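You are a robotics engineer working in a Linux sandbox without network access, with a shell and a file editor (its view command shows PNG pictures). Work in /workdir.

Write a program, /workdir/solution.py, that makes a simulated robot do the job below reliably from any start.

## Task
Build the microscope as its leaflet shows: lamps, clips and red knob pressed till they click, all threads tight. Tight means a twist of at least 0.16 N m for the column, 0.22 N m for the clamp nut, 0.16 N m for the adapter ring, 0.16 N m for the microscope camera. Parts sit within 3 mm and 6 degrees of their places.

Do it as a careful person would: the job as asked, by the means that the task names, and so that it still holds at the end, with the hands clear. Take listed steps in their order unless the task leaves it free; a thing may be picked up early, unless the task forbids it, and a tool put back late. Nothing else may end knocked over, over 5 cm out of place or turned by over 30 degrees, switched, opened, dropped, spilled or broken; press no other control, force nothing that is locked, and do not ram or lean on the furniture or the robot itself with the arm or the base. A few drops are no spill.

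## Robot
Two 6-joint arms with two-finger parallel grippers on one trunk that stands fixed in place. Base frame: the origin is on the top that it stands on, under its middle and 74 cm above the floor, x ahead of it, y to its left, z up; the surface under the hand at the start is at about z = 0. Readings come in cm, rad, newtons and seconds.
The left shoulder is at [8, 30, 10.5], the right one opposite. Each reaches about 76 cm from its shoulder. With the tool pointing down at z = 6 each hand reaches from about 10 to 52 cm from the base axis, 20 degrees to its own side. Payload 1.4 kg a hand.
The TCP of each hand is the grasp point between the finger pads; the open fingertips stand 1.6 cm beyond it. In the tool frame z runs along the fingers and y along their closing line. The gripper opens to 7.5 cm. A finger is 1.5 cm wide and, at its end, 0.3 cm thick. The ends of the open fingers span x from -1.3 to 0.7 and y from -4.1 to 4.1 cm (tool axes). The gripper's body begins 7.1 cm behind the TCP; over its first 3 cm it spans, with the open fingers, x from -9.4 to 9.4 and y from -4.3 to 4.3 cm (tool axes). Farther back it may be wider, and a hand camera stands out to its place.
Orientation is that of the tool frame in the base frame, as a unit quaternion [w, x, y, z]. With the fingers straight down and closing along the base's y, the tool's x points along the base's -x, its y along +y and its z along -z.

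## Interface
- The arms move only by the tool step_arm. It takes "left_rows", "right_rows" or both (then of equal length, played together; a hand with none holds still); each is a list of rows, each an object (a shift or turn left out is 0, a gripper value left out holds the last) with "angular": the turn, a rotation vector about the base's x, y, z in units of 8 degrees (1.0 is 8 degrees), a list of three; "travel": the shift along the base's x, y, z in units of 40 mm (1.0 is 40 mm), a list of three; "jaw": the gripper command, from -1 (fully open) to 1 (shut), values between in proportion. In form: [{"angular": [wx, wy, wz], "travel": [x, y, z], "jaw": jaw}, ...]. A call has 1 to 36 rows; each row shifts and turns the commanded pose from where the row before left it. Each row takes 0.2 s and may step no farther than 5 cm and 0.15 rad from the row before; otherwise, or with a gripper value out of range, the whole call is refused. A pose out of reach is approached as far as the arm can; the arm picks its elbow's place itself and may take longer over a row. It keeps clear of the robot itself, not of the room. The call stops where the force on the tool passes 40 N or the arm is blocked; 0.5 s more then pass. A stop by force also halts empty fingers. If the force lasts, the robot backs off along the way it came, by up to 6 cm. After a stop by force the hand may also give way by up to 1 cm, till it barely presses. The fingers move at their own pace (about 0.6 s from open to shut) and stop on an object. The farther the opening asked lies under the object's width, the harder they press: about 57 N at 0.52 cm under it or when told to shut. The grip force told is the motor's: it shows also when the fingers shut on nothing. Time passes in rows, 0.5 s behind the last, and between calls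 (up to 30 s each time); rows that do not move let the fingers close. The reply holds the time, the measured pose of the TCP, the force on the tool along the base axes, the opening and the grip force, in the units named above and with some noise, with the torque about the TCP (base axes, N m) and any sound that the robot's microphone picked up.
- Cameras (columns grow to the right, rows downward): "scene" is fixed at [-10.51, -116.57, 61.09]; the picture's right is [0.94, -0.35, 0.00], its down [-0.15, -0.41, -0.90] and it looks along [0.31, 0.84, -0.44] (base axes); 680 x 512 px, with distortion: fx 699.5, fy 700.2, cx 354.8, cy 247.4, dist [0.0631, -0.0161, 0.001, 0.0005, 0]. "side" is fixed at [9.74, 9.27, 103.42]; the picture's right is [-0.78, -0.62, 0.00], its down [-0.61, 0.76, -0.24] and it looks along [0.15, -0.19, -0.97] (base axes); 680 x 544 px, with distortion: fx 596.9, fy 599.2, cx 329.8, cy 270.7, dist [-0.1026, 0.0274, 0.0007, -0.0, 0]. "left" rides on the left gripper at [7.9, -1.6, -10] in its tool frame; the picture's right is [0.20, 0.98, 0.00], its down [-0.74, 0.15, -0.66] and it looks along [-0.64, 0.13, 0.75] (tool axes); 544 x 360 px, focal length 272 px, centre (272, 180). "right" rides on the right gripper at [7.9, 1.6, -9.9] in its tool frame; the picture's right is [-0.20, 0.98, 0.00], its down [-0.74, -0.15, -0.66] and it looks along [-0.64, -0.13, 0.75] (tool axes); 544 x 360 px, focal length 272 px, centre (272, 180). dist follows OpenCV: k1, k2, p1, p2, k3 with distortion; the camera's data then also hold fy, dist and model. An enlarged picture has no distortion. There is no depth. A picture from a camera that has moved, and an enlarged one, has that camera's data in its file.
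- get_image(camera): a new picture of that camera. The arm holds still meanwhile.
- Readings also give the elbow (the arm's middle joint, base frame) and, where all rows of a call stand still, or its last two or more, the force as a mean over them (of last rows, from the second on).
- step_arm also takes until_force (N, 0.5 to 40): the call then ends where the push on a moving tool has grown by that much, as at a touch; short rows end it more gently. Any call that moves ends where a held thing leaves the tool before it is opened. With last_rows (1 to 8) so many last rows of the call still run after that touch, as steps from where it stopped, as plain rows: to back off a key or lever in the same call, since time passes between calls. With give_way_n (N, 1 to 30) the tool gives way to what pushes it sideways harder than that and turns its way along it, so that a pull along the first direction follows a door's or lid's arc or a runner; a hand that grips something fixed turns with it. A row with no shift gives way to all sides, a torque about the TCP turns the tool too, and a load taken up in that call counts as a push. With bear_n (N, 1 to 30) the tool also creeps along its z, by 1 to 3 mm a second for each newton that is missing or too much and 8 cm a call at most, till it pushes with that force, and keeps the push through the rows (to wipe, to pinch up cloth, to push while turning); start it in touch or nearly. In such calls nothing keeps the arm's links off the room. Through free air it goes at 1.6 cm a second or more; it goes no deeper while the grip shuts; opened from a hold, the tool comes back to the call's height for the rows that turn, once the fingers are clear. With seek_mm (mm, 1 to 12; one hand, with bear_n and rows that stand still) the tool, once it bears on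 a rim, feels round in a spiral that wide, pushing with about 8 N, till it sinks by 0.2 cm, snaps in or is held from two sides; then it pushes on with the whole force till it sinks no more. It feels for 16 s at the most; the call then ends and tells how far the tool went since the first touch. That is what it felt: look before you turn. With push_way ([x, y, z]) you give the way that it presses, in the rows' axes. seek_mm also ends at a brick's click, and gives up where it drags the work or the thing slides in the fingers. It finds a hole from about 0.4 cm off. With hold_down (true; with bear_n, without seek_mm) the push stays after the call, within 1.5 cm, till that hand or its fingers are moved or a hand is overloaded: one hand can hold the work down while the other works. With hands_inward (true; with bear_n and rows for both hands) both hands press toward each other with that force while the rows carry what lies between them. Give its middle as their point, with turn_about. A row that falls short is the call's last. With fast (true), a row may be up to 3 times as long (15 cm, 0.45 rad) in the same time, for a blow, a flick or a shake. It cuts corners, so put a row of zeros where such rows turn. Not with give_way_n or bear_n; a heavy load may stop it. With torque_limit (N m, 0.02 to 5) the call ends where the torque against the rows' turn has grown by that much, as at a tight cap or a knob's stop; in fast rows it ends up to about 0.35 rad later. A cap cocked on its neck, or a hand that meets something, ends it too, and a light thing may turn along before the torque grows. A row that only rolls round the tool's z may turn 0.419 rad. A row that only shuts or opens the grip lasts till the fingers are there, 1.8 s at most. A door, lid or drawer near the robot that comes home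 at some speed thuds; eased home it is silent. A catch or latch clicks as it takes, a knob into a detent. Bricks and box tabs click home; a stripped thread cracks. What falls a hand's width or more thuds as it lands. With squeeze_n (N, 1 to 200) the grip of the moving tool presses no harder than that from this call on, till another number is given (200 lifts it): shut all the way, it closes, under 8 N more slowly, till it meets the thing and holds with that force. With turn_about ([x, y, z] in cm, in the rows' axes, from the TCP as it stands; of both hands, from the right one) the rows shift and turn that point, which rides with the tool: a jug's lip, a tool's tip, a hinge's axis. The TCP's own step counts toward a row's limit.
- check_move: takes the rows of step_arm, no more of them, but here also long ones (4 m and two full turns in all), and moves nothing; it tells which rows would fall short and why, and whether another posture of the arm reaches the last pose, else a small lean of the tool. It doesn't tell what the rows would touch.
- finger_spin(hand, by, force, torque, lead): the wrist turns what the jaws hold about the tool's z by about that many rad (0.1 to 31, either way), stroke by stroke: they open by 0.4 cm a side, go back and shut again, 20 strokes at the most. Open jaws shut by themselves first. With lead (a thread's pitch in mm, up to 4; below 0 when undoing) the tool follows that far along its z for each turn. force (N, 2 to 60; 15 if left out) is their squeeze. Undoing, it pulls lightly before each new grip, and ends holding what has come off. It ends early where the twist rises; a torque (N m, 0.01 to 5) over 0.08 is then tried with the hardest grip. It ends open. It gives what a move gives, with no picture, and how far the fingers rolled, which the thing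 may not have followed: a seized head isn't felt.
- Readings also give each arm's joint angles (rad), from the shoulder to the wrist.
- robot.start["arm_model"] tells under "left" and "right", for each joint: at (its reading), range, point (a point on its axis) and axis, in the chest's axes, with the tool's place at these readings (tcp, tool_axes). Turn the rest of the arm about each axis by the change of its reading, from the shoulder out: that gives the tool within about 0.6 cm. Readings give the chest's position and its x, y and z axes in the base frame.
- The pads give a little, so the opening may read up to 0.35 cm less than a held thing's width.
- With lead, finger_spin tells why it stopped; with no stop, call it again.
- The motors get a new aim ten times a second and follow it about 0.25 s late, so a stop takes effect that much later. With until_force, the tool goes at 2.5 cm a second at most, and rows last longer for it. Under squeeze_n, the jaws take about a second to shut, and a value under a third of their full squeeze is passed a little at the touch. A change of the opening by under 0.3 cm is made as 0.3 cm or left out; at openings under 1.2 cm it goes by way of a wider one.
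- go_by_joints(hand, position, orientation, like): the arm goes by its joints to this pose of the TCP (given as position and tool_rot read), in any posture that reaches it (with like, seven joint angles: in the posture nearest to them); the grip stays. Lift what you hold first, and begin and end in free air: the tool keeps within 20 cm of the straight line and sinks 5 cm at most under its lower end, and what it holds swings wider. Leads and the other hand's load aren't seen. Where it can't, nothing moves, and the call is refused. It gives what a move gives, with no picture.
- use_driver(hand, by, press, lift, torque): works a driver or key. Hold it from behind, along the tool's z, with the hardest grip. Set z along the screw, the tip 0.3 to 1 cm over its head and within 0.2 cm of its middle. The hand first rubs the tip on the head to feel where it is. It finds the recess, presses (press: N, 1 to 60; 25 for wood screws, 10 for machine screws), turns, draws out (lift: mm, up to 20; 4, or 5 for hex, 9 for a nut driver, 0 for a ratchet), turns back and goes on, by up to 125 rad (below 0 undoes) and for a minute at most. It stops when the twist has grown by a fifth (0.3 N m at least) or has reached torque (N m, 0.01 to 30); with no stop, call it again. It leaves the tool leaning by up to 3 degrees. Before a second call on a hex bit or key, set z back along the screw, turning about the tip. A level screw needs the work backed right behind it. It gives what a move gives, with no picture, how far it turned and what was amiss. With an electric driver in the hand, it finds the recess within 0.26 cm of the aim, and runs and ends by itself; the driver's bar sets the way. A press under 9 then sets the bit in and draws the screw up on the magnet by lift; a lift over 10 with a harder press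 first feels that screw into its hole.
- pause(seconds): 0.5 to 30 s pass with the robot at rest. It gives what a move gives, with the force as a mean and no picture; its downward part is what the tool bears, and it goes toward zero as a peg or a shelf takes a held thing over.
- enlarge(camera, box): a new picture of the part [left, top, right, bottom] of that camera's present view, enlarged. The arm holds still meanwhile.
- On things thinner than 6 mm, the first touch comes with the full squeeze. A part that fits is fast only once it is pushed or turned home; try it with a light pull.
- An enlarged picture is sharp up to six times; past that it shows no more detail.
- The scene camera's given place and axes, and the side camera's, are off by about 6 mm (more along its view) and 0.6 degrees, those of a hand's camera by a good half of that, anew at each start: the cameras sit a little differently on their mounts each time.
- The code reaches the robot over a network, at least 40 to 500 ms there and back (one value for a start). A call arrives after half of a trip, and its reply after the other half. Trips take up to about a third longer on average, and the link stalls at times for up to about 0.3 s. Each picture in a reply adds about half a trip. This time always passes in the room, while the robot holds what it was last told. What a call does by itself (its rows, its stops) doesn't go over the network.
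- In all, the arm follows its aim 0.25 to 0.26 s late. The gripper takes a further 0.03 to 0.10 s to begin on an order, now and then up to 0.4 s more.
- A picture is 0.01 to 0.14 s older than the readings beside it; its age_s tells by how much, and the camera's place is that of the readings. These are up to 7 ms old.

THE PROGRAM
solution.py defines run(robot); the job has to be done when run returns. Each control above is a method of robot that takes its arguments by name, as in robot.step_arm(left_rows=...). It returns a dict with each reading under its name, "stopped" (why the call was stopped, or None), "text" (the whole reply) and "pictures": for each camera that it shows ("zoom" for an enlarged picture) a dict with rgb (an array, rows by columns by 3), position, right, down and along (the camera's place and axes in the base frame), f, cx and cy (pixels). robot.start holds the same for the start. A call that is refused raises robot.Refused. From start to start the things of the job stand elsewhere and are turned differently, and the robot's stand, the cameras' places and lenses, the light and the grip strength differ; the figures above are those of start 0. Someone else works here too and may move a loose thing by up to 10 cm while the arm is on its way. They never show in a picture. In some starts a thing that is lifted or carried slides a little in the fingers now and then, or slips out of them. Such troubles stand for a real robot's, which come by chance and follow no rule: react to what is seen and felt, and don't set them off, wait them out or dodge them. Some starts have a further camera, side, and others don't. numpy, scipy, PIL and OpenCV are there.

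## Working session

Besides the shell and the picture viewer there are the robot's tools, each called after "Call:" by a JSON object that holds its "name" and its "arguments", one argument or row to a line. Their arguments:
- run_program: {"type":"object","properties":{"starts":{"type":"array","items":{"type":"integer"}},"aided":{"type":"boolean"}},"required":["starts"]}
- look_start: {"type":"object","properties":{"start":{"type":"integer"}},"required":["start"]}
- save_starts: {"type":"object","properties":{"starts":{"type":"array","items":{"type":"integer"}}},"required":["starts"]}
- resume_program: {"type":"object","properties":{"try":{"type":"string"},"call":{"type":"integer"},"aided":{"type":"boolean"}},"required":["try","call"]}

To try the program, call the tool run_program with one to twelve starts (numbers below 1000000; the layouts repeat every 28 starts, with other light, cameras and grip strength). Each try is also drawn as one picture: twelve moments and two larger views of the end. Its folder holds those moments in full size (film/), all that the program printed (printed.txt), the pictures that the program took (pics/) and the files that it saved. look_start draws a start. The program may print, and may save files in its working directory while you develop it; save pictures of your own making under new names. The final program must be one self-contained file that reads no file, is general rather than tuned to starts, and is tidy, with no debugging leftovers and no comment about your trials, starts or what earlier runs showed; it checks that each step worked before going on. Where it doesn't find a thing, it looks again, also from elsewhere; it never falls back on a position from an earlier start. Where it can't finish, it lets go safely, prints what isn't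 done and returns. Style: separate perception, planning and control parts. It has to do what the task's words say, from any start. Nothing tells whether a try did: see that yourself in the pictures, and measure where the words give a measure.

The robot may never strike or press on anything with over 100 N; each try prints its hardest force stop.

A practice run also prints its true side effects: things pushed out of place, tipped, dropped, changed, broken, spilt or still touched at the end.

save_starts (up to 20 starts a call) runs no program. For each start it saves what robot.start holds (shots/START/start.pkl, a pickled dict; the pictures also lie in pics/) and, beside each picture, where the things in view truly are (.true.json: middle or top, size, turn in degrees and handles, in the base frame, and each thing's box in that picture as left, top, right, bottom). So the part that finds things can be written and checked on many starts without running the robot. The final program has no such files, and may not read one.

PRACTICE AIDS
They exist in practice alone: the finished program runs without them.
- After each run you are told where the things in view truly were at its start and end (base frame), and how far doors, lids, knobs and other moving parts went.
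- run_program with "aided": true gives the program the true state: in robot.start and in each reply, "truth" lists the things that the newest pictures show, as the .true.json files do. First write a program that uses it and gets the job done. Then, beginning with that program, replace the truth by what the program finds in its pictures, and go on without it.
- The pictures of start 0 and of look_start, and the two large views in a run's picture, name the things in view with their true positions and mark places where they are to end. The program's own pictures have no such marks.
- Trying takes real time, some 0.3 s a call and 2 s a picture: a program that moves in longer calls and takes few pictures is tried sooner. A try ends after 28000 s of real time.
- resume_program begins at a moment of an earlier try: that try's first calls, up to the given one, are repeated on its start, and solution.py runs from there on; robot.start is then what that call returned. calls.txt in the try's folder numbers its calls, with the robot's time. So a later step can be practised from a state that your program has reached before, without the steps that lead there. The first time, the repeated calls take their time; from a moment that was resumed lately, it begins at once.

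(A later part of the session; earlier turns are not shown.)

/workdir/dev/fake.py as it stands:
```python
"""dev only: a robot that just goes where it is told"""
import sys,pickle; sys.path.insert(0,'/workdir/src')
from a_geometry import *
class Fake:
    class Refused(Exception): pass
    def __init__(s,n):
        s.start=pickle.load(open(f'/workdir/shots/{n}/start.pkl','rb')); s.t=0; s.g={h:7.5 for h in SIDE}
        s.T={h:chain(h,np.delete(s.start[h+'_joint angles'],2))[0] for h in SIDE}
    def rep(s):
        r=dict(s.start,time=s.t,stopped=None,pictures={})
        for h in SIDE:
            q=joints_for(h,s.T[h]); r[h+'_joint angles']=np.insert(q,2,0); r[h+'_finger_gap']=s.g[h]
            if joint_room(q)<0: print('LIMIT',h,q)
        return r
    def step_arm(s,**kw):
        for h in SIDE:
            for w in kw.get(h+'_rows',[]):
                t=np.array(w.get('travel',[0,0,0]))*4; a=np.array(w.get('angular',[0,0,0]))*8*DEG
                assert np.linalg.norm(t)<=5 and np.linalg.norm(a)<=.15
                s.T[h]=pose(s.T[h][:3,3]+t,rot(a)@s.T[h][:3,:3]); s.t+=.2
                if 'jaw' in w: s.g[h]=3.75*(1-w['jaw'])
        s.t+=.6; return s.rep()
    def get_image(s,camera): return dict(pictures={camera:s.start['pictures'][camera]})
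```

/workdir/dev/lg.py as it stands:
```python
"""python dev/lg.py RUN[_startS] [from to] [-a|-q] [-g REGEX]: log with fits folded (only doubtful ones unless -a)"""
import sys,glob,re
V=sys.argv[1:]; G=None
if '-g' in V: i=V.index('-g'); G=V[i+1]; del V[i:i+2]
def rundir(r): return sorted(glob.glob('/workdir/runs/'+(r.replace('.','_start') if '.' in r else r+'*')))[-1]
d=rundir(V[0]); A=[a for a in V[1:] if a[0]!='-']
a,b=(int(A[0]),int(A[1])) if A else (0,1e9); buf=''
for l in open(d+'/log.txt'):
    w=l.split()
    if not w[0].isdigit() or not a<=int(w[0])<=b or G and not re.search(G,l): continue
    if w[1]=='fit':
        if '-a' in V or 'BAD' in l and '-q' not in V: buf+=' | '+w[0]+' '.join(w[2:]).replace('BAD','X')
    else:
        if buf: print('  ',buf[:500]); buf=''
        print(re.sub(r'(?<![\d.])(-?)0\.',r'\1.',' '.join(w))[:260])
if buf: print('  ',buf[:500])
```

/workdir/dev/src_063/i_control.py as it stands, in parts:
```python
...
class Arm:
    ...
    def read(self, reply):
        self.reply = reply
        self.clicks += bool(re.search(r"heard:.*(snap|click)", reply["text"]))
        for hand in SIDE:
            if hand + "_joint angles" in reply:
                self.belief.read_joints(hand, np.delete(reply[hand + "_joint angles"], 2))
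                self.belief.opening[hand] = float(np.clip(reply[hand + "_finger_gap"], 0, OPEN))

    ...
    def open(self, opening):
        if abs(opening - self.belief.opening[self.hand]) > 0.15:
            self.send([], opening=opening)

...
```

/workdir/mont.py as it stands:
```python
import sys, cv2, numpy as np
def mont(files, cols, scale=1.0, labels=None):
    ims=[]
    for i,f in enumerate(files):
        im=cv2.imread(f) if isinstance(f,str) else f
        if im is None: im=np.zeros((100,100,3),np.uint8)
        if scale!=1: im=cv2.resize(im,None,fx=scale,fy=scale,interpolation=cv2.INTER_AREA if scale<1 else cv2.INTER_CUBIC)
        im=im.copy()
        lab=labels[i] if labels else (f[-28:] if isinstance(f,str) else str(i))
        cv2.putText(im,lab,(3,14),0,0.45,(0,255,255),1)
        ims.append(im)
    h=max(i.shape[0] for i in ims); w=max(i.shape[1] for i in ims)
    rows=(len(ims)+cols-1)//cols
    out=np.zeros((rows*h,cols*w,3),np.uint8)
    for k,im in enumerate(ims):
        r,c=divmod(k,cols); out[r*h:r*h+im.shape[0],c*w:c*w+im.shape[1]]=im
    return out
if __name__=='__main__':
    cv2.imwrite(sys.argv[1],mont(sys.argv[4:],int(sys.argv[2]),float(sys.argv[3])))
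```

```bash
cd /workdir && cp -r src dev/src_065 && python dev/lg.py 059.132 0 200 -q | cut -c1-220 | tail -70; cat t14.py
```

```text
20 sighting screen bracket 20 .83 .75 .83 [46.12 22.5 ] -.01 [ . . -1.]
20 found screen bracket [ 46.1 22.54 -. .01 .07 -93.1 ]
23 sighting lens 23 .32 .27 .71 [37.86 28.61] .02 [-. -. -1.]
24 sighting adapter 24 .69 .58 .77 [22.76 27.39] -.04 [-. . -1.]
27 sighting tray 27 .59 .35 .43 [ 31.23 -37.88] -.04 [ . -. -1.]
28 sighting focus arm 28 .63 .60 .83 [ 28.77 -21.37] .01 [-. . -1.]
28 found focus arm [ 28.78 -21.36 . -.05 -.03 -87.42]
29 sighting ring light 29 .46 .17 .25 [ 37.39 -25.2 ] -.01 [ . -. -1.]
30 sighting adapter 30 .32 .15 .26 [ 37.68 -24.48] .00 [-. . -1.]
33 sighting ring light 33 .34 .10 .17 [33.09 33.88] -.01 [ . . -1.]
34 sighting lens 34 .87 .75 .80 [37.93 29.03] .01 [ . -. -1.]
34 found lens [37.93 29. . .05 .01 .09]
37 sighting tray 37 .69 .69 .86 [ 32.08 -37.55] -.05 [ . -. -1.]
37 found tray [ 32.09 -37.55 -. .02 -.07 -97.99]
38 sighting ring light 38 .64 .67 .99 [ 37.12 -19.78] -.04 [ . -. -1.]
38 found ring light [ 37.11 -19.78 -. . .03 -.03]
40 looking for adapter [22.75 27.39 1.14]
43 sighting adapter 43 .65 .46 .68 [22.86 27.45] .00 [-. . -1.]
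43 looking for adapter [22.75 27.39 1.14]
46 sighting adapter 46 .65 .61 .82 [22.83 27.49] -.01 [-. . -1.]
46 found adapter [22.83 27.5 -. -. -. . ]
48 TAKE knob left 14.00 336.00 .40 (0, 0)
54 at grasp [-.05 -.05 -. -.06 -.11 -.03]
55 width 2.07 2.22
57 in hand True [ .01 .03 .04 .37 -.39 -. ] force [-.3 .4 .8]
61 remeasured left 1 [-.41 .27 1.81 .37 .98 .81]
63 remeasured right [-.4 .27 1.8 .39 .97 .83]
69 aligned [ .11 -.06 1.51 . -.21 -.22]
74 aligned [ .08 -.03 1.78 .36 -.17 -.09]
75 lowered .14 [ .35 .23 .75 .74 -.58 -.03] [-.5 2.1 2. ]
76 nudged [ .25 .25 .76 .85 -.7 .13] [-1.25 2.97 3.12]
77 wiggled [ .28 .24 .71 .69 -.62 .12] [-1.4 1.3 2.7]
80 remeasured left 1 [.11 .2 1.63 . .12 .3 ]
82 remeasured right [.11 .2 1.63 . .12 .31]
88 aligned [-.08 -.06 1.54 -.03 .11 -.03]
89 lowered .14 [-.1 -.04 .65 .18 -.11 -.01] [ 2.1 -1.1 3.1]
90 nudged [-.12 -.09 .57 .11 -.15 .07] [-.88 1.75 5.99]
91 wiggled [-.15 -.1 .57 .47 -.44 .12] [-2.9 6.3 1.6]
94 remeasured left 1 [-.14 -.1 1.98 .11 -.25 .23]
96 remeasured right [-.14 -.1 1.98 .11 -.25 .24]
102 aligned [ .05 .09 1.49 .02 -.01 .02]
103 lowered .14 [ .06 .14 .57 .02 -.02 .04] [ .6 -1.3 4.8]
104 nudged [ .09 .13 .53 .22 -.23 -. ] [-.5 .99 9.94]
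105 push 10 [-.2 2.34 9.37] [ . .05 .5 -.13 .14 . ] False None
106 push 15 [-.52 1.51 14.47] [-.03 .02 .43 -.03 .02 .06] False None
107 push 20 [-.16 .79 19.3 ] [-. .04 .32 -.15 .14 .06] False None
108 push 24 [-.03 .32 22.85] [-.11 -.1 .19 -.56 .43 -.01] False None
110 push 28 [ .53 -1.68 27.35] [-.2 -.14 .05 -.78 .8 .07] False None
112 push 31 [ 1.07 -2.28 25.19] [-1.11 .01 -1.23 -.71 3.91 .38] False None
116 let go [-.49 .39 .01 .17 1.44 .36]
126 TROUBLE the knob is not where it should be
126 SAVED trouble126 wall 366 cpu 50
145 sighting knob 145 .65 .67 .82 [ 25.02 -12.02] 2.74 [ .98 -. -.19]
145 found knob [ 24.98 -11.99 2.78 92.01 34.91 -110.96]
153 sized up knob [np.False_, np.True_, np.True_] [ 24.57 -11.69 3.11] [ .98 .01 -.18]
156 TAKE knob right -50.07 184.58 .50 (0, 0)
162 at grasp [ .04 -.06 .03 .11 .15 .11]
163 width 2.07 2.22
165 in hand True [-.19 -.01 .01 1.19 3.03 -.11] force [-.1 .1 -.8]
165 TROUBLE no hold in which the knob can be put home
165 SAVED trouble165 wall 518 cpu 97
168 TROUBLE no hold in which the knob can be put home
168 SAVED trouble168 wall 608 cpu 130
171 TROUBLE no hold in which the knob can be put home
171 SAVED trouble171 wall 732 cpu 166
174 TROUBLE no hold in which the knob can be put home
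174 SAVED trouble174 wall 802 cpu 196
177 TROUBLE no hold in which the knob can be put home
177 SAVED trouble177 wall 867 cpu 226
177 SAVED crash wall 867 cpu 226
import sys,glob; sys.path.insert(0,'dev')
from devrun import *
from fake import Fake
def offline(run,tag='crash'):
    d=sorted(glob.glob('/workdir/runs/'+(run.replace('.','_start') if '.' in run else run+'*')))[-1]; S=pickle.load(open(f'{d}/state_{tag}.pkl','rb'))
    S['belief'].lost=getattr(S['belief'],'lost',set()); S['attrs'].setdefault('sought',{})
    b=Builder(Fake(0)); b.belief=b.eyes.belief=S['belief']
    for k,v in S['attrs'].items(): setattr(b,k.replace('screwed','homed'),v)
    for h,a in b.arms.items(): a.belief=b.belief; a.error=b.belief.errors[h]
    return b,b.belief
if __name__=='__main__':
    b,B=offline('026'); l=b.load; room=b.room('left'); body=room.body()
    place=upright(16,2,0,-60*DEG); q=joints_for('left',shifted(place@l.hold,3*EZ)); q0=b.arms['left'].joints
    print(q0,q,room.clearance(q0,body),room.clearance(q,body),b.room('left',other_arm=False).clearance(q,body), b.arms['right'].tool[:3,3],knuckle_out('left',q))
    for s in np.linspace(0,1,11): print('%.1f'%room.clearance(q0+s*(q-q0),body),end=' ')
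    print([(n,B.place(n)[:3,3].round()) for n in B.names() if B.parent[n] is None])
    t=time.time()
    try: print(len(room.path(q0,q,body)))
    except NoWay: print('no')
    print(time.time()-t)
```

```bash
cd /workdir && sed -n 200,527p src/h_grasp.py
```

```text
    """The pose at the end of the freest straight way out from a tool pose, or None."""
    here, back = least_clearance(room, [tool], body), -tool[:3, 2]
    ahead = unit((tool[:3, 3] - arm_foot(room.hand)) * (1, 1, 0))
    plain = (back, EZ, unit(back + EZ), unit(back * (1, 1, 0)), unit(back * (1, 1, 0.3)), unit(EZ + 0.25 * ahead))
    slanting = [tool[:3, :3] @ unit((np.cos(a), np.sin(a), -z)) for z in (2, 1, 0.5, 0) for a in np.arange(8) * np.pi / 4]
    best, most = None, 0.0
    for far, ways, enough in ((length, plain, 1.2), (0.6 * length, plain, 1.2), (1.6 * length, plain, 0.5),
                              (length, slanting, 1.2), (0.6 * length, slanting, 0.5)):
        for way in ways:
            tools = [shifted(tool, s * way) for s in np.linspace(0, far, 2 + int(far / 0.8))[1:]]
            end = least_clearance(room, tools[-1:], body, 1.6) if way.any() else -1
            if end > most + 0.1 and least_clearance(room, tools, body) > min(here - 0.08, 0.35):
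                best, most = tools[-1], end
        if most > enough:
            break
    return best if most > 0.5 else None


class Putting:
    """How a held part is brought home: its yaw on the seat, how far it slides by itself, and a cost."""

    def __init__(self, room, name, grip, hold, yaw):
        part, self.yaw, self.cost = PARTS[name], yaw, np.inf
        self.tool = seat_of(room.belief, name, 0, yaw) @ hold
        shut, ajar = (hand_body(room.hand, round(min(grip.width + more, OPEN), 1)) for more in (0, 0.9))
        clear = least_clearance(room, [shifted(self.tool, EZ * (part.depth + 1.0))], shut)
        heights = np.linspace(part.depth, 0, 2 + int(part.depth / 0.8)) if part.slide > 1 else (part.depth, part.slide)
        self.slide = np.inf
        for height in heights if clear > 0.15 else ():
            here = least_clearance(room, [shifted(self.tool, EZ * height)], ajar)
            if here < (0.5 if height > part.slide > 1 or self.slide <= part.slide else 0.03):
                break
            self.slide, clear = height, min(clear, here)
        if self.slide <= part.slide:
            room_left = min(joint_room(room.reach(shifted(self.tool, EZ * z))) for z in (self.slide, part.depth + 1.0))
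            self.cost = (tight_cost(clear) + 0.15 * self.slide + 4 * max(0, 0.2 - room_left)
                         + (abs(yaw) * shows_yaw(name) if is_makeshift(part, grip) else press_cost(room, part, self.tool)))


def tight_cost(clearance):
    return 0.25 / (clearance + 0.1)


def press_cost(room, part, tool):
    """A press is firmest where it leaves the soft wrist unloaded."""
    q = room.reach(tool) if part.joint == "click" else None
    return 0.0 if q is None else 8 * np.linalg.norm(weight_torques(room.hand, q)[3:])


def puttings(room, name, grip, hold):
    """The ways to put a part home that is held so (the tool's pose in its frame), the best first."""
    part = PARTS[name]
    yaws = [] if grip.spare else range(0, 360, 12) if part.any_yaw else range(-96, 97, 16) if is_makeshift(part, grip) else [0]
    return sorted([p for p in (Putting(room, name, grip, hold, yaw * DEG) for yaw in yaws) if p.cost < np.inf],
                  key=lambda p: p.cost)


def is_makeshift(part, grip):
    """Whether a grip only gets a part into its socket, to be taken again for turning it true and pressing it."""
    return part.joint == "click" and isinstance(grip, Sidelong)


class Taking:
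    """One way for a hand to hold a part."""

    def __init__(self, hand, grip, heading, lean):
        self.hand, self.grip, self.heading, self.lean = hand, grip, heading, lean
        self.hold, self.body = grip.tool(heading, lean), hand_body(hand, round(grip.opening, 1))

    def is_above_table(self, place):
        return apply(place @ self.hold, self.body.points)[:, 2].min() > 0.13

    def cost_at(self, room, place, lift):
        """The cost of taking the part at a place and lifting it; infinite where that can't be done."""
        tool = place @ self.hold
        low, high = room.reach(tool), room.reach(shifted(tool, EZ * lift))
        clear = -1 if low is None or high is None else room.clearance(low, self.body, 0.6)
        if clear < 0.1:
            return np.inf
        return (tight_cost(clear) + self.grip.cost + 0.5 * abs(self.lean - 20 * DEG) + 4 * max(0, 0.2 - joint_room(high))
                + 0.1 * np.abs(low[4:] - (np.pi / 2, 0)).sum() + 0.07 * max(0, -SIDE[self.hand] * tool[1, 3] - 12)
                + 0.8 * max(0, 2 - own_room(room.error, low)))


@lru_cache(4)
def all_takings(name, attempt, is_lying):
    """The holds in which the open hand is clear of the part itself."""
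    grips = PARTS[name].grips + TOPPLED.get(kind(name), []) * is_lying
    takings = [Taking(hand, grip, *attitude) for hand in SIDE for grip in grips for attitude in grip.attitudes(attempt)]
    return [t for t in takings
            if shape_of(name).distance(inv(t.hold), t.body.points, 0.5) > min(0.3, 0.3 * (t.grip.opening - t.grip.width))]


def ranked(pairs):
    """The (cost, choice) pairs that are possible, the cheapest first."""
    return sorted([pair for pair in pairs if pair[0] < np.inf], key=lambda pair: pair[0])


class Planner:
    """Chooses how to get one part from where it is to its seat; shunned are (hand, tool pose) pairs that have failed."""

    def __init__(self, belief, name, shunned=(), attempt=0, leave_out=()):
        self.belief, self.name, self.part, self.onward, self.shunned = belief, name, PARTS[name], {}, shunned
        self.is_stuck, self.is_lying = attempt >= 2, bool(tilt_of(belief.place(name)) > 0.7)
        self.takings = all_takings(name, attempt, self.is_lying)
        self.rooms = {hand: Room(belief, hand, leave_out, other_arm=False, daring=True) for hand in SIDE}
        self.without = {hand: Room(belief, hand, [name, *belief.riders(name)], other_arm=False) for hand in SIDE}

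    def onward_cost(self, taking):
        key = taking.hand, taking.grip, taking.lean, self.part.any_yaw or taking.heading
        if key not in self.onward:
            ways = puttings(self.without[taking.hand], self.name, taking.grip, taking.hold)
            self.onward[key] = ways[0].cost if ways else np.inf
        return self.onward[key]

    def pickings(self, lift=None):
        place, lift = self.belief.place(self.name), self.part.lift + 1.5 if lift is None else lift
        found = ranked((t.cost_at(self.rooms[t.hand], place, lift), t) for t in self.takings)
        return ranked((cost + self.drawback(t, place @ t.hold), t) for cost, t in found)

    def drawback(self, taking, tool):
        """The cost of taking a part unseen, or much as in an attempt that did not come off."""
        eye = apply(tool, CAMERA_MOUNT[taking.hand][:3, 3] - 2 * EZ)
        repeats = [max(0.4 * self.is_stuck, 1 - gap(tool, old)[1] / 0.8) for hand, old in self.shunned if hand == taking.hand]
        return 2.0 * self.without[taking.hand].hides(eye, tool[:3, 3]) + 2.5 * sum(repeats)

    def direct(self):
        """Holds that serve from where the part lies all the way to its seat, and keep well off the robot's body."""
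        return ranked((cost + self.onward_cost(t), t) for cost, t in self.pickings()
                      if self.rooms[t.hand].reach(self.belief.place(self.name) @ t.hold, spare=1.4) is not None)

    def first_holds(self, spots):
        """The holds to start with; those that need no change of hold come first, until several attempts have failed."""
        direct = self.direct()[:25]
        if not self.is_stuck:
            yield from direct
        detours = self.detours(self.pickings(), spots)[:25]
        yield from ranked([(cost, way.first) for cost, way in detours] + direct * self.is_stuck)

    def in_place(self):
        """Holds for setting right a part that is on its host already."""
        seat = seat_of(self.belief, self.name, 0, self.part.any_yaw * yaw_of(self.belief.local[self.name]))
        return ranked((cost + t.cost_at(self.without[t.hand], seat, 0) - 0.12 * np.hypot(*t.grip.at)
                       + press_cost(self.without[t.hand], self.part, seat @ t.hold), t) for cost, t in self.pickings(0))

    def finals(self, most, rest=None):
        """Some good holds for putting the part home, in which it can be taken from a pose of rest."""
        return some_of(ranked((self.onward_cost(t), t) for t in self.takings if rest is None or t.is_above_table(rest)), most)

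    def best_at(self, choices, place, lift):
        return ranked((cost + t.cost_at(self.without[t.hand], place, lift), t) for cost, t in choices)

    def partners(self, first, finals):
        return [(cost, t) for cost, t in finals if t.hand != first.hand and hands_apart(first, t) > 2.4]

    def rests(self):
        """The ways to set the part aside: upright if it can stand; a toppled one also on its side, and on the base,
        beside which the hand can go lower."""
        rests, up = [poses[0] for poses in any_way(self.name)], self.belief.place(self.name)[2, :3]
        standing = [rest for rest in rests if is_standing(rest)]
        lying = sorted([rest for rest in rests if 0.7 < tilt_of(rest) < 1.9], key=lambda rest: -rest[2, :3] @ up)
        raised = [shifted(rest, EZ * FLOORS["base"][2]) for rest in standing + lying[:1] * shows_yaw(self.name)]
        return standing + (lying[:1] + raised + lying[1:] * (self.name in ("monitor", "camera"))) * self.is_lying

    def free_places(self, rest, spots):
        """For spot after spot on the table, or on the base if a pose of rest is that high, the turns that have room there."""
        skin, points, base = shape_of(self.name).skin(0.6), self.without["left"].trees[0][0].data, self.belief.place("base")
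        level = apply(rest, skin)[:, 2].min()
        is_raised, tree = level > 1, cKDTree(points[points[:, 2] > level + 0.1], balanced_tree=False)
        feet = skin[apply(rest, skin)[:, 2] < level + 0.2]
        for spot in RANDOM.permutation(apply(base, np.mgrid[-6:7:2, -9:10:2, 0:1].reshape(3, -1).T))[:, :2] if is_raised else spots:
            places = [upright(*spot, 0, yaw) @ rest for yaw in np.arange(0, 360, 30) * DEG]
            yield [place for place in places
                   if tree.query(apply(place, skin), distance_upper_bound=4)[0].min() > (1.2 if is_raised or self.is_stuck else 3.0)
                   and (not is_raised or (np.abs(apply(inv(base) @ place, feet)[:, :2]) + 1 < FLOORS["base"][:2]).all())]

    def by_table(self, firsts, seconds, spots):
        """Ways to set the part aside with one of the first holds, so that it can be taken with one of the second.

        seconds gives those for a pose of rest."""
        found = []
        for rest in self.rests():
            downs = some_of([(cost, t) for cost, t in firsts if t.is_above_table(rest)], 40)
            ups = seconds(rest) if downs and not found else []
            for places in self.free_places(rest, spots) if ups else ():
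                for place in places:
                    down = self.best_at(downs, place, 3)
                    up = self.best_at(ups, place, 3) if down else []
                    found += [(down[0][0] + up[0][0] + 2 / len(up), Detour(down[0][1], place))] if up else []
                if len(found) > 25:
                    break
        return found

    def resting_places(self, holds, spots):
        """Ways to set the part aside with one of some holds, so that it can be taken again."""
        return ranked(self.by_table(holds, lambda rest: some_of(holds, 40), spots))

    def by_hand(self, firsts):
        """Ways to pass the part from one of the first holds to the other hand."""
        finals, found = self.finals(12), []
        partners = {first: self.partners(first, finals) for _, first in firsts}
        firsts = [(cost, first) for cost, first in firsts if partners[first]]
        for _ in range(2000 if firsts else 0):
            place = upright(*RANDOM.uniform((16, -32, 6, 0), (42, 26, 18, 2 * np.pi)))
            place = place @ pose(turn=rot(EY * RANDOM.uniform(-0.6, 0.6)))
            for cost, first in self.best_at([firsts[i] for i in RANDOM.permutation(len(firsts))[:6]], place, 1)[:1]:
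                for more, final in self.best_at(partners[first], place, 1)[:1]:
                    postures = {t.hand: joints_for(t.hand, place @ t.hold) for t in (first, final)}
                    bodies = {t.hand: t.body.holding(shape_of(self.name), inv(t.hold)) for t in (first, final)}
                    if min(arms_apart(self.belief, postures),
                           *[self.without[hand].clearance(postures[hand], bodies[hand]) for hand in SIDE]) > 2.0:
                        found.append((cost + more + 0.3 * tilt_of(place), Detour(first, place, final)))
            if len(found) > 25:
                break
        return found

    def detours(self, firsts, spots):
        """Ways to get from one of the first holds to a final one, if need be by table and then from hand to hand."""
        found = self.by_table(firsts, lambda rest: self.finals(90, rest), spots) + self.by_hand(firsts)
        if not found:
            finals = self.finals(6)
            givers = [(0.0, t) for t in self.takings if abs(t.lean - 0.2) < 0.5 and self.partners(t, finals)]
            found = self.by_table(firsts, lambda rest: [givers[i] for i in thinned(len(givers), 90)], spots)
        return ranked(found)


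class Detour:
    """A change of hold: the first hold brings the part to a place, on the table or within the taker's reach."""

    def __init__(self, first, place, taker=None):
        self.first, self.place, self.taker = first, place, taker


def obstacle(belief, name, attempt):
    """Of the parts that stand about, the one that is most in the way of taking some part."""
    def farness(other):
        return shape_of(other).distance(belief.place(other), belief.place(name)[None, :3, 3], 50) - 0.6 * height_of(other)

    standing = [other for other in PARTS if other != name and belief.parent[other] in (None, "tray")
                and any(is_standing(poses[0]) for poses in any_way(other)) and farness(other) < 9]
    return max(sorted(standing, key=farness)[:4], default=None,
               key=lambda other: len(Planner(belief, name, (), attempt, [other]).pickings()))


def some_of(choices, most):
    """A sample of the better choices."""
    return [choices[i] for i in thinned(min(len(choices), 5 * most), most)]


def hands_apart(first, second):
    points = apply(inv(first.hold) @ second.hold, second.body.points)
    opening = round(first.grip.opening, 1)
    return min(shape.distance(np.eye(4), points, 5.0)
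               for shape in (fingers_shape(opening), palm_shape(opening), camera_shape(first.hand)))


def arms_apart(belief, postures, openings=None):
    left, right = (belief.arm_things(hand, postures[hand], openings and openings[hand]) for hand in SIDE)
    points = np.vstack([apply(place, shape.skin(1.3)) for shape, place in left])
    return min(shape.distance(place, points, 5.0) for shape, place in right)


class Turning:
    """The longest stroke that a hand can make round a seated part: its first heading and its length."""

    def __init__(self, room, name, grip, lean):
        self.belief, self.name, self.hand, self.grip, self.lean = room.belief, name, room.hand, grip, lean
        self.body, self.whole = hand_body(room.hand, round(grip.round_about, 1)), self
        self.first, self.facing, angles = 0.0, yaw_of(seat_of(self.belief, name)), np.arange(0, 360, 6) * DEG
        free = [room.reach(tool, 0.1) is not None and room.reach(shifted(tool, EZ), 0.07) is not None
                and least_clearance(room, [tool], self.body) > 0.5 for tool in map(self.tool, angles)]
        start, count = longest_run(free * 2)
        self.length = min(count - 1, 24) * 6 * DEG
        self.first = self.heading((start + (count - 1) / 2) * 6 * DEG - self.length / 2)

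    @property
    def cost(self):
        return self.grip.cost + 0.5 * abs(self.lean - 30 * DEG) - self.length

    @property
    def is_useful(self):
        """A square part can be gripped afresh only a quarter turn back."""
        return self.length > (29 if is_round(self.name) else 95) * DEG

    def heading(self, angle):
        return self.first - angle

    def tool(self, angle, height=0.0):
        """The tool's pose at an angle along the stroke, which keeps its headings when the seat swings."""
        seat = seat_of(self.belief, self.name, height)
        return seat @ upright(0, 0, 0, self.facing - yaw_of(seat)) @ self.grip.tool(self.heading(angle), self.lean)

    def arc(self, start, end, height=0.0):
        return [self.tool(angle, height) for angle in np.linspace(start, end, 2 + int(abs(end - start) / (7.9 * DEG)))]

    def beside(self, helper, opening):
        """The longest part of the stroke that keeps clear of the other arm; a square part is kept hold of meanwhile."""
        angles, part, other = np.arange(0, self.length + 0.01, 12 * DEG), copy(self), OTHER[self.hand]
        own, margin = (self.grip.round_about, 2.4) if is_round(self.name) else (self.grip.width, 1.75)
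        free = [arms_apart(self.belief, {self.hand: joints_for(self.hand, self.tool(angle)), other: helper},
                           {self.hand: own, other: opening}) > margin for angle in angles]
        if not all(free):
            start, count = longest_run(free)
            part.first, part.length = self.heading(angles[start]), (count - 1) * 12 * DEG
        return part


def longest_run(flags):
    """Where the longest run of true flags begins, and its length."""
    runs = [[*flags, False].index(False, i) - i for i in range(len(flags))]
    return int(np.argmax(runs)), max(runs)


def turnings(belief, name):
    """The ways to turn a part on its thread, the best first."""
    found = []
    for hand in SIDE:
        room = Room(belief, hand, [name], other_arm=False)
        for grip in {grip.tip: grip for grip in PARTS[name].grips}.values():
            for lean in grip.leans[grip.leans > 0]:
                skin = hand_body(hand, round(grip.round_about, 1)).points
                if all(shape_of(name).distance(upright(0, 0, 0, yaw), apply(grip.tool(0, lean), skin), 1.0) > 0.3
                       for yaw in (0, np.pi / 4)):
                    found.append(Turning(room, name, grip, lean))
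    return sorted([turning for turning in found if turning.is_useful], key=lambda turning: turning.cost)


def steadied_turnings(belief, name, planner):
```

```bash
cd /workdir && python dev/lg.py 059.132 56 126 -a | cut -c1-160 | grep -E "fit . (knob|base)|aligned|lowered|push|let go" | head -70; python dev/ov.py 059.132 69 88 101 102 114 118; grep -h "push\|lowered\|nudged" runs/058_start11[2345]/log.txt | head -30 | cut -c1-150
```

```text
69 aligned [ .11 -.06 1.51 . -.21 -.22]
74 aligned [ .08 -.03 1.78 .36 -.17 -.09]
75 lowered .14 [ .35 .23 .75 .74 -.58 -.03] [-.5 2.1 2. ]
88 aligned [-.08 -.06 1.54 -.03 .11 -.03]
89 lowered .14 [-.1 -.04 .65 .18 -.11 -.01] [ 2.1 -1.1 3.1]
102 aligned [ .05 .09 1.49 .02 -.01 .02]
103 lowered .14 [ .06 .14 .57 .02 -.02 .04] [ .6 -1.3 4.8]
105 push 10 [-.2 2.34 9.37] [ . .05 .5 -.13 .14 . ] False None
106 push 15 [-.52 1.51 14.47] [-.03 .02 .43 -.03 .02 .06] False None
107 push 20 [-.16 .79 19.3 ] [-. .04 .32 -.15 .14 .06] False None
108 push 24 [-.03 .32 22.85] [-.11 -.1 .19 -.56 .43 -.01] False None
110 push 28 [ .53 -1.68 27.35] [-.2 -.14 .05 -.78 .8 .07] False None
112 push 31 [ 1.07 -2.28 25.19] [-1.11 .01 -1.23 -.71 3.91 .38] False None
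116 let go [-.49 .39 .01 .17 1.44 .36]
68 lowered 0.14 [ 0.12 -0.01  0.17  0.25  0.08  0.23] [ 0.9 -2.9 -0.7]
69 push 10 [-1.77  1.81  8.18] [ 0.1   0.09 -0.02  1.11  0.27 -0.01] False None
70 push 15 [ 0.23 -1.27 14.75] [ 0.09  0.12 -0.08  1.02  0.19 -0.06] False None
71 push 20 [-0.2  -0.86 19.06] [ 0.09  0.14 -0.17  1.02  0.19 -0.06] False None
72 push 24 [-1.23  1.47 21.44] [ 0.12  0.19 -0.26  1.18  0.11 -0.17] False None
73 push 28 [-2.1   0.92 24.88] [ 0.18  0.37 -0.55  1.72 -0.22 -0.19] True None
130 lowered 0.00 [ 0.08  0.14  0.52  0.25  0.1  -0.12] [0.6 0.9 3.8]
131 nudged [ 0.08  0.05  0.16  0.33  0.31 -0.09] [-0.53  0.98  1.32]
134 push 10 [-1.69 -0.43  6.92] [ 0.1   0.02 -0.07 -0.05  1.09 -0.09] False None
135 push 15 [-0.36  1.01 12.46] [ 0.15  0.03 -0.19  0.07  0.89 -0.1 ] True None
167 lowered 0.00 [-0.    0.04  0.3   0.54  0.1  -0.17] [-0.8 -0.9  0.3]
170 push 10 [-0.01  0.29  8.8 ] [ 0.09 -0.06  0.07  0.26 -0.51 -0.16] False None
171 push 15 [-1.04 -0.42 12.94] [ 0.13 -0.11 -0.11  0.01 -0.75 -0.16] True None
204 lowered 0.10 [-0.04  0.06  0.75  0.39  0.06  0.08] [-0.3  1.8  5.2]
205 nudged [-0.01 -0.02  0.06 -0.15 -0.26  0.12] [ 0.13 -0.03  4.16]
208 push 10 [-0.36  0.19 10.96] [ 0.07 -0.02  0.   -0.41 -0.48  0.12] False None
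209 push 15 [-1.1  -0.38 15.53] [ 0.17 -0.16 -0.09 -0.73 -0.73  0.02] False None
210 push 20 [-0.81 -0.2  20.16] [ 0.25 -0.24 -0.12 -0.89 -0.83 -0.22] False None
211 push 24 [-1.38 -0.77 22.8 ] [ 0.44 -0.45 -0.61 -1.5  -1.44 -0.24] True None
241 lowered 0.10 [ 0.03 -0.    0.46 -0.18 -0.11  0.13] [0.4 0.2 0.6]
244 push 10 [-0.91 -0.81  7.53] [ 0.14 -0.    0.08 -0.61 -0.61 -0.22] False None
245 push 15 [ 0.04  0.14 12.32] [ 0.16  0.03  0.08 -0.55 -0.61 -0.12] False None
246 push 20 [ 0.64  0.68 17.71] [ 0.2   0.01  0.05 -0.57 -0.73 -0.13] False None
247 push 24 [-0.28  0.24 21.4 ] [ 0.2  -0.    0.06 -0.74 -0.78 -0.13] False None
248 push 28 [-1.58  0.15 24.88] [ 0.27 -0.1  -0.15 -0.99 -0.95  0.15] True None
277 lowered 0.57 [-0.08  0.02  0.84  0.22  0.13  0.17] [3.9 4.  0.7]
376 lowered 12.39 [ 0.01 -0.02 12.86  0.61  0.09 -0.09] [4.3 1.9 3.8]
377 nudged [ 0.06 -0.08 12.17 -0.35 -0.26 -0.21] [2.14 0.41 1.74]
378 lowered 10.48 [ 0.1  -0.06 10.71  0.39 -0.14 -0.12] [4.2 3.5 2. ]
379 lowered 8.79 [ 0.09 -0.02  9.    0.38 -0.14 -0.11] [ 0.2 -0.3  0.5]
```

View /workdir/v/a.png

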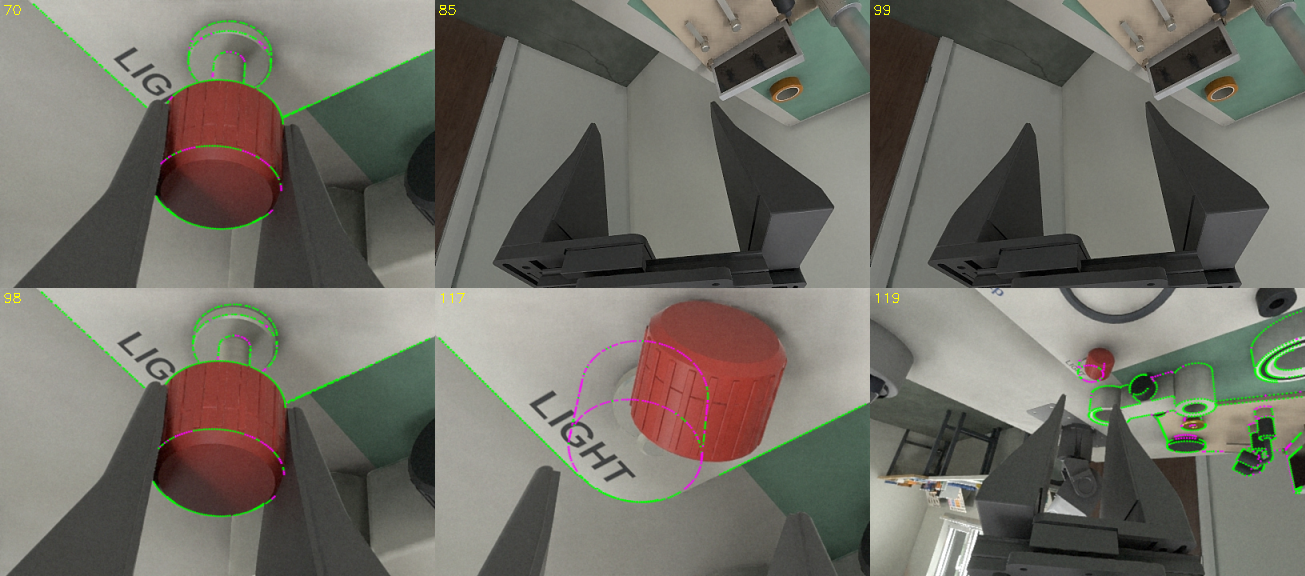

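```bash
cd /workdir && sed -n 1,264p src/g_plan.py
```

```text
from f_find import *

# =====================================================================================
# Planning, part 1: clearance, paths and viewpoints.  Joints and poses are the true ones.
# =====================================================================================

JOINT_LEVER = np.array([42.0, 42.0, 34.0, 22.0, 18.0, 10.0])
JOINT_MARGIN = 0.05
RANDOM = np.random.default_rng(0)


class Trouble(Exception):
    """A step that did not come off."""


class NoWay(Trouble):
    """A move that can't be planned."""


@lru_cache(2)
def keep_out(hand):
    """Points that fence off the robot's mast, the other arm's foot, the leaflets at the back and the bench to the left."""
    up, along = np.mgrid[0:30:0.9, -34:60:0.9].reshape(2, -1)
    leaflets = np.c_[np.where(along < 34, 51.0, 47.0) + 0.6 * up, along, up][(along < 15) | (along > 34)]
    others = Shape(box((13, 60), (37, 62), (0, 3.5), BLACK), box((50.5, 60), (14, 37), (0, 5), BLACK), *MAST.solids,
                   rod(4.0, (0, 14), BLACK, arm_foot(OTHER[hand])[:2]))
    return np.vstack([leaflets, others.skin(0.9)])


class Body:
    """Balls that stand for a hand and what it holds, bunched for a quick first test."""

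    def __init__(self, points, radii):
        self.points, self.radii = points, np.broadcast_to(radii, len(points))
        self.bunch = np.unique(np.floor(points / 4), axis=0, return_inverse=True)[1].ravel()
        members = [self.bunch == i for i in range(self.bunch.max() + 1)]
        self.middles = np.array([points[m].mean(0) for m in members])
        self.reaches = np.array([(np.linalg.norm(points[m] - middle, axis=1) + self.radii[m]).max()
                                 for m, middle in zip(members, self.middles)])

    def holding(self, shape, place):
        skin = apply(place, shape.skin(0.5))
        return Body(np.vstack([self.points, skin]), np.r_[self.radii, np.full(len(skin), 0.05)])


@lru_cache(64)
def hand_body(hand, opening):
    fingers = fingers_shape(opening)
    tips, roots = fingers.skin(0.4), fingers.skin(0.9)
    groups = [(tips[tips[:, 2] > -1.0], 0.03), (roots[roots[:, 2] <= -1.0], 0.15),
              (palm_shape(opening).skin(1.3), 0.3), (camera_shape(hand).skin(1.0), 0.2)]
    return Body(np.vstack([p for p, _ in groups]), np.concatenate([np.full(len(p), r) for p, r in groups]))


def segment_distance(points, a, b):
    s = np.clip((points - a) @ (b - a) / ((b - a) @ (b - a)), 0, 1)
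    return np.linalg.norm(points - a - s[:, None] * (b - a), axis=1)


@lru_cache(2)
def hand_outline(hand):
    """Points on an open hand, and how much nearer than its fingers each may come to the robot's body."""
    groups = [(fingers_shape(OPEN).skin(1.6), 0.0), (palm_shape(OPEN).skin(2.0), 0.7), (camera_shape(hand).skin(1.6), 1.0)]
    return np.vstack([p for p, _ in groups]), np.concatenate([np.full(len(p), slack) for p, slack in groups])


def knuckle_out(hand, q):
    """How far out the wrist is from the arm's first axis, near which the arm's postures are ill defined."""
    _, joints, axes = chain(hand, q)
    return (joints[4] - joints[0]) @ np.cross(axes[1], EZ)


def foot_distance(points, hand, shoulder):
    """How far points are from the zone round an arm's foot and shoulder."""
    plate = np.linalg.norm(np.maximum(np.abs(points - arm_foot(hand)) - (3.2, 8.1, 5.7), 0), axis=1) - 1.8
    return np.minimum(plate, np.linalg.norm(points - arm_foot(hand) - 10.1 * EZ, axis=1) - shoulder)


def own_room(error, q):
    """How far a hand is from the zones round the arms' feet, its shoulder and upper arm that the robot refuses to enter."""
    hand = error.hand
    is_folded, is_across = q[2] + 0.3 * q[3] >= 2.3, SIDE[hand] * q[0] < -0.85
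    if not is_folded and not is_across:
        return np.inf
    q = error.read_joints(q)
    (tool, joints, _), (points, slack) = chain(hand, q), hand_outline(hand)
    points = apply(tool, points)
    if not is_folded:
        return (foot_distance(points, OTHER[hand], 5.5) + slack).min() - 0.3
    zones = np.minimum(foot_distance(points, hand, 7.4), segment_distance(points, joints[1], joints[2]) - 4.5)
    return min((zones + slack).min(), knuckle_out(hand, q) - 7.3)


class Room:
    """All that one arm has to keep clear of; on its ways it also keeps above some level.

    A daring arm may reach for a pose that the robot might refuse as too near its own body."""

    def __init__(self, belief, hand, leave_out=(), extra=(), other_arm=True, swept=(), apart=1.5, level=0.0, daring=False):
        self.belief, self.hand, self.level, self.error, self.daring = belief, hand, level, belief.errors[hand], daring
        things = belief.things([*leave_out, *belief.held(hand)])
        points = [keep_out(hand), *[apply(place, shape.skin(0.3 if shape.reach < 11 else 0.4)) for shape, place in things],
                  *[apply(place, shape.skin(0.9)) for shape, place in extra]]
        self.trees = [(cKDTree(np.vstack(points), balanced_tree=False, compact_nodes=False), 0.0)]
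        if other_arm:
            points = [apply(place, shape.skin(1.3)) for shape, place in [*belief.arm_things(OTHER[hand]), *swept]]
            self.trees.append((cKDTree(np.vstack(points), balanced_tree=False, compact_nodes=False), apart))

    def body(self, opening=None):
        """The hand as it is now, with what it holds."""
        belief = self.belief
        body = hand_body(self.hand, round(belief.opening[self.hand] if opening is None else opening, 1))
        for name in belief.held(self.hand):
            body = body.holding(shape_of(name), inv(belief.place(self.hand)) @ belief.place(name))
        return body

    def reach(self, tool, margin=JOINT_MARGIN, spare=0.0):
        """Joints for a tool pose, or None where the arm doesn't get there with some joint travel and room to spare."""
        q = joints_for(self.hand, tool)
        if joint_room(q) < 0:
            return None
        return q if joint_room(self.error.read_joints(q)) > margin and own_room(self.error, q) + 0.6 * self.daring > spare else None

    def clearance(self, q, body, limit=3.0):
        tool, joints = skeleton(self.hand, q)
        middles, points = apply(tool, body.middles), apply(tool, body.points)
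        own = np.minimum(segment_distance(middles, joints[0], joints[1]) - 4.6,
                         segment_distance(middles, joints[1], joints[2]) - 3.8) - 0.6 * body.reaches
        links = np.vstack([np.linspace(joints[1], joints[2], 8)[2:], np.linspace(joints[2], joints[3], 9)[1:],
                           np.linspace(joints[4], joints[5], 3)])
        lens = apply(tool, camera_stalk(self.hand)[1:])
        least = min(limit, own.min(), own_room(self.error, q) + 0.8, segment_distance(lens, joints[2], joints[3])[0] - 4.6,
                    (points[:, 2] - body.radii).min() + 0.15, links[:, 2].min() - LINK_RADIUS)
        for tree, apart in self.trees:
            def distances(spots, radii):
                return tree.query(spots, distance_upper_bound=max(least + apart, 0) + np.max(radii))[0] - radii - apart

            near = (distances(middles, body.reaches) < least)[body.bunch]
            least = min(least, distances(links, LINK_RADIUS).min())
            if near.any():
                least = min(least, distances(points[near], body.radii[near]).min())
        return least

    def headroom(self, q, body):
        return apply(chain(self.hand, q)[0], body.points)[:, 2].min() - self.level if self.level else 99.0

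    def hides(self, eye, spot):
        """Whether something stands between an eye and the surroundings of a spot."""
        return self.trees[0][0].query(np.linspace(eye, spot + 3 * unit(eye - spot), 12), distance_upper_bound=1)[0].min() < 0.9

    def sweep(self, a, b, body):
        """How far any point of the hand goes, about, between two postures."""
        corners = body.middles[thinned(len(body.middles), 12)]
        tracks = np.array([apply(chain(self.hand, q)[0], corners) for q in np.linspace(a, b, 3)])
        return np.linalg.norm(np.diff(tracks, axis=0), axis=2).sum(0).max() * 1.1 + 1e-3

    def path(self, start, goal, body, rounds=3):
        """Postures from start to goal between which the arm can go straight by its joints."""
        for wanted, count in ((2.2, 120), (1.6, 250), (1.0, 500))[:rounds]:
            route = Route(self, body, start, goal, wanted).search(count)
            if route:
                return route
        raise NoWay(f"no free path for the {self.hand} arm")


class Route:
    """A search from both ends for a way that keeps a wanted clearance, less only where the ends force it to."""

    def __init__(self, room, body, start, goal, wanted):
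        self.room, self.body, self.start, self.goal, self.wanted = room, body, start, goal, wanted
        self.ends = [(q, room.clearance(q, body) - 0.15, room.headroom(q, body) - 1.0) for q in (start, goal)]

    def spare(self, q):
        need = min(self.wanted, *[clear + 0.08 * effort(q, end) for end, clear, _ in self.ends])
        height = min(self.wanted, *[head + 0.1 * self.wanted * effort(q, end) for end, _, head in self.ends])
        return min(self.room.clearance(q, self.body, self.wanted + 2.5) - need, self.room.headroom(q, self.body) - height)

    def advance(self, a, b):
        """b if the arm gets there from a, or else a posture on the way there."""
        length, s, safe = self.room.sweep(a, b, self.body), 0.0, 0.0
        while s < 1:
            spare = self.spare(a + s * (b - a))
            if spare < 0:
                return a + 0.7 * safe * (b - a)
            s, safe = s + (spare + 0.25 * self.wanted) / length, s
        return b

    def waypoints(self, count, trees):
        """Postures to route through: the ends raised or drawn back, and random ones round the direct way or those reached."""
        tools = [chain(self.room.hand, q)[0] for q in (self.start, self.goal)]
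        for far, back, tool in product((2.5, 6), (False, True), tools):
            yield self.room.reach(shifted(tool, far * (-tool[:3, 2] if back else EZ)))
        for i in range(count):
            s, wide = np.clip(RANDOM.uniform(-0.3, 1.3), 0, 1), RANDOM.uniform(0.1, 1.3)
            middle = self.start + s * (self.goal - self.start) - wide * np.array([0, 0.25, 0.1, 0.1, 0, 0])
            if i > 60 and i % 2:
                tree = min(trees, key=len)
                middle, wide = tree[RANDOM.integers(len(tree))][-1], 0.6 * wide
            yield np.clip(RANDOM.normal(middle, wide * np.array([0.2, 0.3, 0.3, 0.3, 0.25, 0.3])), JOINT_LOW + 0.12, JOINT_HIGH - 0.12)

    def is_open(self, q):
        return joint_room(q) > 0 and knuckle_out(self.room.hand, q) > 7 and self.spare(q) > 0.2

    def search(self, count):
        if self.advance(self.start, self.goal) is self.goal:
            return [self.start, self.goal]
        trees = [[self.start]], [[self.goal]]
        for target in filter(self.is_open, self.waypoints(count, trees)):
            branches = []
            for tree in trees:
                branch = min(tree, key=lambda way: effort(way[-1], target))
                branches.append(branch + [self.advance(branch[-1], target)])
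                if effort(*branches[-1][-2:]) > 1:
                    tree.append(branches[-1])
            if all(branch[-1] is target for branch in branches):
                return self.shortened(branches[0] + branches[1][-2::-1])
        return None

    def shortened(self, way):
        for _ in range(12):
            i = 0
            while i < len(way) - 2:
                j = next(j for j in range(len(way) - 1, i, -1) if j == i + 1 or self.advance(way[i], way[j]) is way[j])
                way, i = way[:i + 1] + way[j:], i + 1
            if len(way) > 2:
                k = RANDOM.integers(1, len(way) - 1)
                nearer = way[k] + 0.3 * (way[k - 1] + RANDOM.uniform() * (way[k + 1] - way[k - 1]) - way[k])
                if self.advance(way[k - 1], nearer) is nearer and self.advance(nearer, way[k + 1]) is way[k + 1]:
                    way = way[:k] + [nearer] + way[k + 1:]
        return way


def effort(a, b):
    return np.linalg.norm((a - b) * JOINT_LEVER)


def viewpoints(room, points, distance, dislike, things=()):
    """Unlike postures from which a hand's camera sees some points, the best first.

    dislike rates the directions from the points to the eye."""
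    belief, hand, target = room.belief, room.hand, np.mean(points, axis=0)
    now, mount, body = room.error.true_joints(), belief.local[hand + " eye"], room.body()
    options = []
    for heading in np.arange(0, 360, 15) * DEG:
        for lean in np.arange(-50, 71, 10) * DEG:
            turn = tool_turn(heading, lean)
            for column in (0, -0.55, 0.55):
                ray = unit((column, -0.3, 1))
                way = -turn @ mount[:3, :3] @ ray
                rating = dislike(way)
                for far in (0.85, 1, 1.2, 1.5, 1.9) if rating < 9 else ():
                    q = joints_for(hand, pose(target - turn @ apply(mount, ray * far * distance), turn))
                    if joint_room(q) > 0.12:
                        options.append((rating + 2 * abs(far - 1) + abs(column) + effort(q, now) / 60, q))
    ready, given = [], []
    for cost, q in sorted(options, key=lambda option: option[0]) + [(np.inf, None)]:
        while ready and ready[0][0] <= cost:
            best = ready.pop(0)[1]
            if all(effort(best, old) > 22 for old in given):
                given.append(best)
                yield best
        if q is not None and knuckle_out(hand, q) > 8 and min(room.clearance(q, body), room.headroom(q, body)) > 2.0:
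            hidden = 1 - share_seen(apply(chain(hand, q)[0], mount[:3, 3]), np.array(points), things)
            ready = sorted(ready + [(cost + 4 * hidden, q)], key=lambda option: option[0])
```

```bash
cd /workdir && cat > t96.py <<'EOF'
import glob,re,collections,sys
tot=collections.Counter(); bad=collections.Counter(); L=[]
for d in sorted(glob.glob('runs/05[4-9]_start*')):
    try: lines=open(d+'/log.txt').read().split('\n')
    except: continue
    name=None; last=None
    for i,l in enumerate(lines):
        w=l.split()
        if len(w)<2: continue
        if w[1]=='TAKE': name=' '.join(w[2:w.index('left') if 'left' in w else w.index('right')])
        if w[1]=='remeasured':
            if w[3] in '01': last=i
            else:
                fits=[x for x in lines[last:i] if '   fit' in x and 'BAD' not in x]
                ok=any((' '+name+' ') in x for x in fits) and any(' base ' in x or ' column ' in x for x in fits)
                own=any((' '+name+' ') in x for x in fits)
                tot[name]+=1
                if not own: bad[name]+=1; L.append((d[5:],w[0],name,w[2],len(fits)))
print({k:(bad[k],tot[k]) for k in tot})
for x in L: print(x)
EOF
python t96.py | cut -c1-900 | head -70
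```

```text
{'knob': (24, 75), 'plate': (10, 45), 'clip 1': (3, 46), 'clip 2': (1, 47), 'lamp 1': (0, 43), 'lamp 2': (1, 45), 'column': (0, 46), 'collar': (1, 39), 'lamp bracket': (12, 59), 'spacer': (0, 39), 'ring light': (0, 39), 'focus arm': (21, 72), 'screen bracket': (4, 119), 'washer': (0, 38), 'nut': (0, 38), 'lens': (0, 43), 'adapter': (5, 35), 'camera': (0, 34), 'monitor': (0, 34)}
('054_start31', '67', 'knob', 'right', 4)
('054_start31', '126', 'clip 1', 'left', 8)
('054_start32', '117', 'plate', 'left', 7)
('054_start33', '66', 'knob', 'right', 9)
('054_start33', '863', 'adapter', 'right', 4)
('054_start34', '1149', 'focus arm', 'right', 1)
('054_start34', '1185', 'lamp bracket', 'right', 1)
('054_start35', '105', 'plate', 'left', 4)
('054_start35', '718', 'screen bracket', 'left', 7)
('054_start35', '1134', 'lamp bracket', 'right', 1)
('054_start37', '60', 'knob', 'right', 8)
('054_start38', '1087', 'focus arm', 'right', 1)
('054_start38', '1134', 'lamp bracket', 'right', 1)
('054_start53', '122', 'knob', 'left', 6)
('054_start53', '159', 'plate', 'left', 5)
('054_start83', '145', 'knob', 'right', 9)
('056_start111', '66', 'knob', 'right', 9)
('056_start111', '756', 'screen bracket', 'right', 6)
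('056_start56', '929', 'adapter', 'right', 9)
('056_start56', '1164', 'focus arm', 'right', 1)
('056_start58', '61', 'knob', 'right', 4)
('056_start58', '75', 'knob', 'right', 4)
('056_start60', '893', 'adapter', 'right', 9)
('056_start60', '1143', 'focus arm', 'right', 1)
('056_start62', '166', 'knob', 'right', 10)
('056_start62', '231', 'knob', 'right', 10)
('056_start62', '281', 'knob', 'right', 16)
('056_start67', '1102', 'focus arm', 'right', 1)
('056_start67', '1140', 'lamp bracket', 'right', 1)
('056_start71', '133', 'clip 1', 'left', 8)
('056_start71', '1134', 'focus arm', 'right', 1)
('056_start71', '1173', 'lamp bracket', 'right', 1)
('056_start72', '164', 'clip 2', 'left', 7)
('056_start72', '574', 'focus arm', 'left', 1)
('056_start72', '1133', 'focus arm', 'right', 1)
('056_start72', '1178', 'lamp bracket', 'right', 1)
('056_start80', '65', 'knob', 'right', 7)
('058_start113', '53', 'knob', 'right', 8)
('058_start113', '1064', 'focus arm', 'right', 0)
('058_start113', '1094', 'lamp bracket', 'right', 1)
('058_start114', '94', 'plate', 'left', 3)
('058_start114', '683', 'screen bracket', 'left', 3)
('058_start115', '53', 'knob', 'right', 4)
('058_start117', '64', 'knob', 'right', 9)
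('058_start117', '128', 'plate', 'left', 1)
('058_start117', '1044', 'focus arm', 'right', 15)
('058_start120', '1172', 'lamp bracket', 'right', 1)
('058_start121', '72', 'knob', 'right', 8)
('058_start121', '105', 'plate', 'left', 4)
('058_start122', '93', 'plate', 'left', 7)
('058_start122', '848', 'adapter', 'left', 5)
('058_start122', '1089', 'focus arm', 'right', 1)
('058_start123', '1054', 'screen bracket', 'left', 6)
('058_start123', '1090', 'focus arm', 'right', 1)
('059_start125', '60', 'knob', 'right', 5)
('059_start126', '111', 'plate', 'left', 5)
('059_start126', '1077', 'focus arm', 'right', 1)
('059_start127', '1234', 'focus arm', 'right', 1)
('059_start128', '144', 'clip 1', 'left', 8)
('059_start128', '1162', 'focus arm', 'right', 1)
('059_start128', '1195', 'lamp bracket', 'right', 1)
('059_start129', '62', 'knob', 'right', 3)
('059_start129', '367', 'collar', 'right', 1)
('059_start129', '1034', 'focus arm', 'right', 1)
('059_start129', '1045', 'focus arm', 'right', 1)
('059_start129', '1061', 'focus arm', 'right', 1)
('059_start129', '1087', 'lamp bracket', 'right', 1)
('059_start130', '92', 'plate', 'left', 3)
('059_start132', '63', 'knob', 'right', 5)
```

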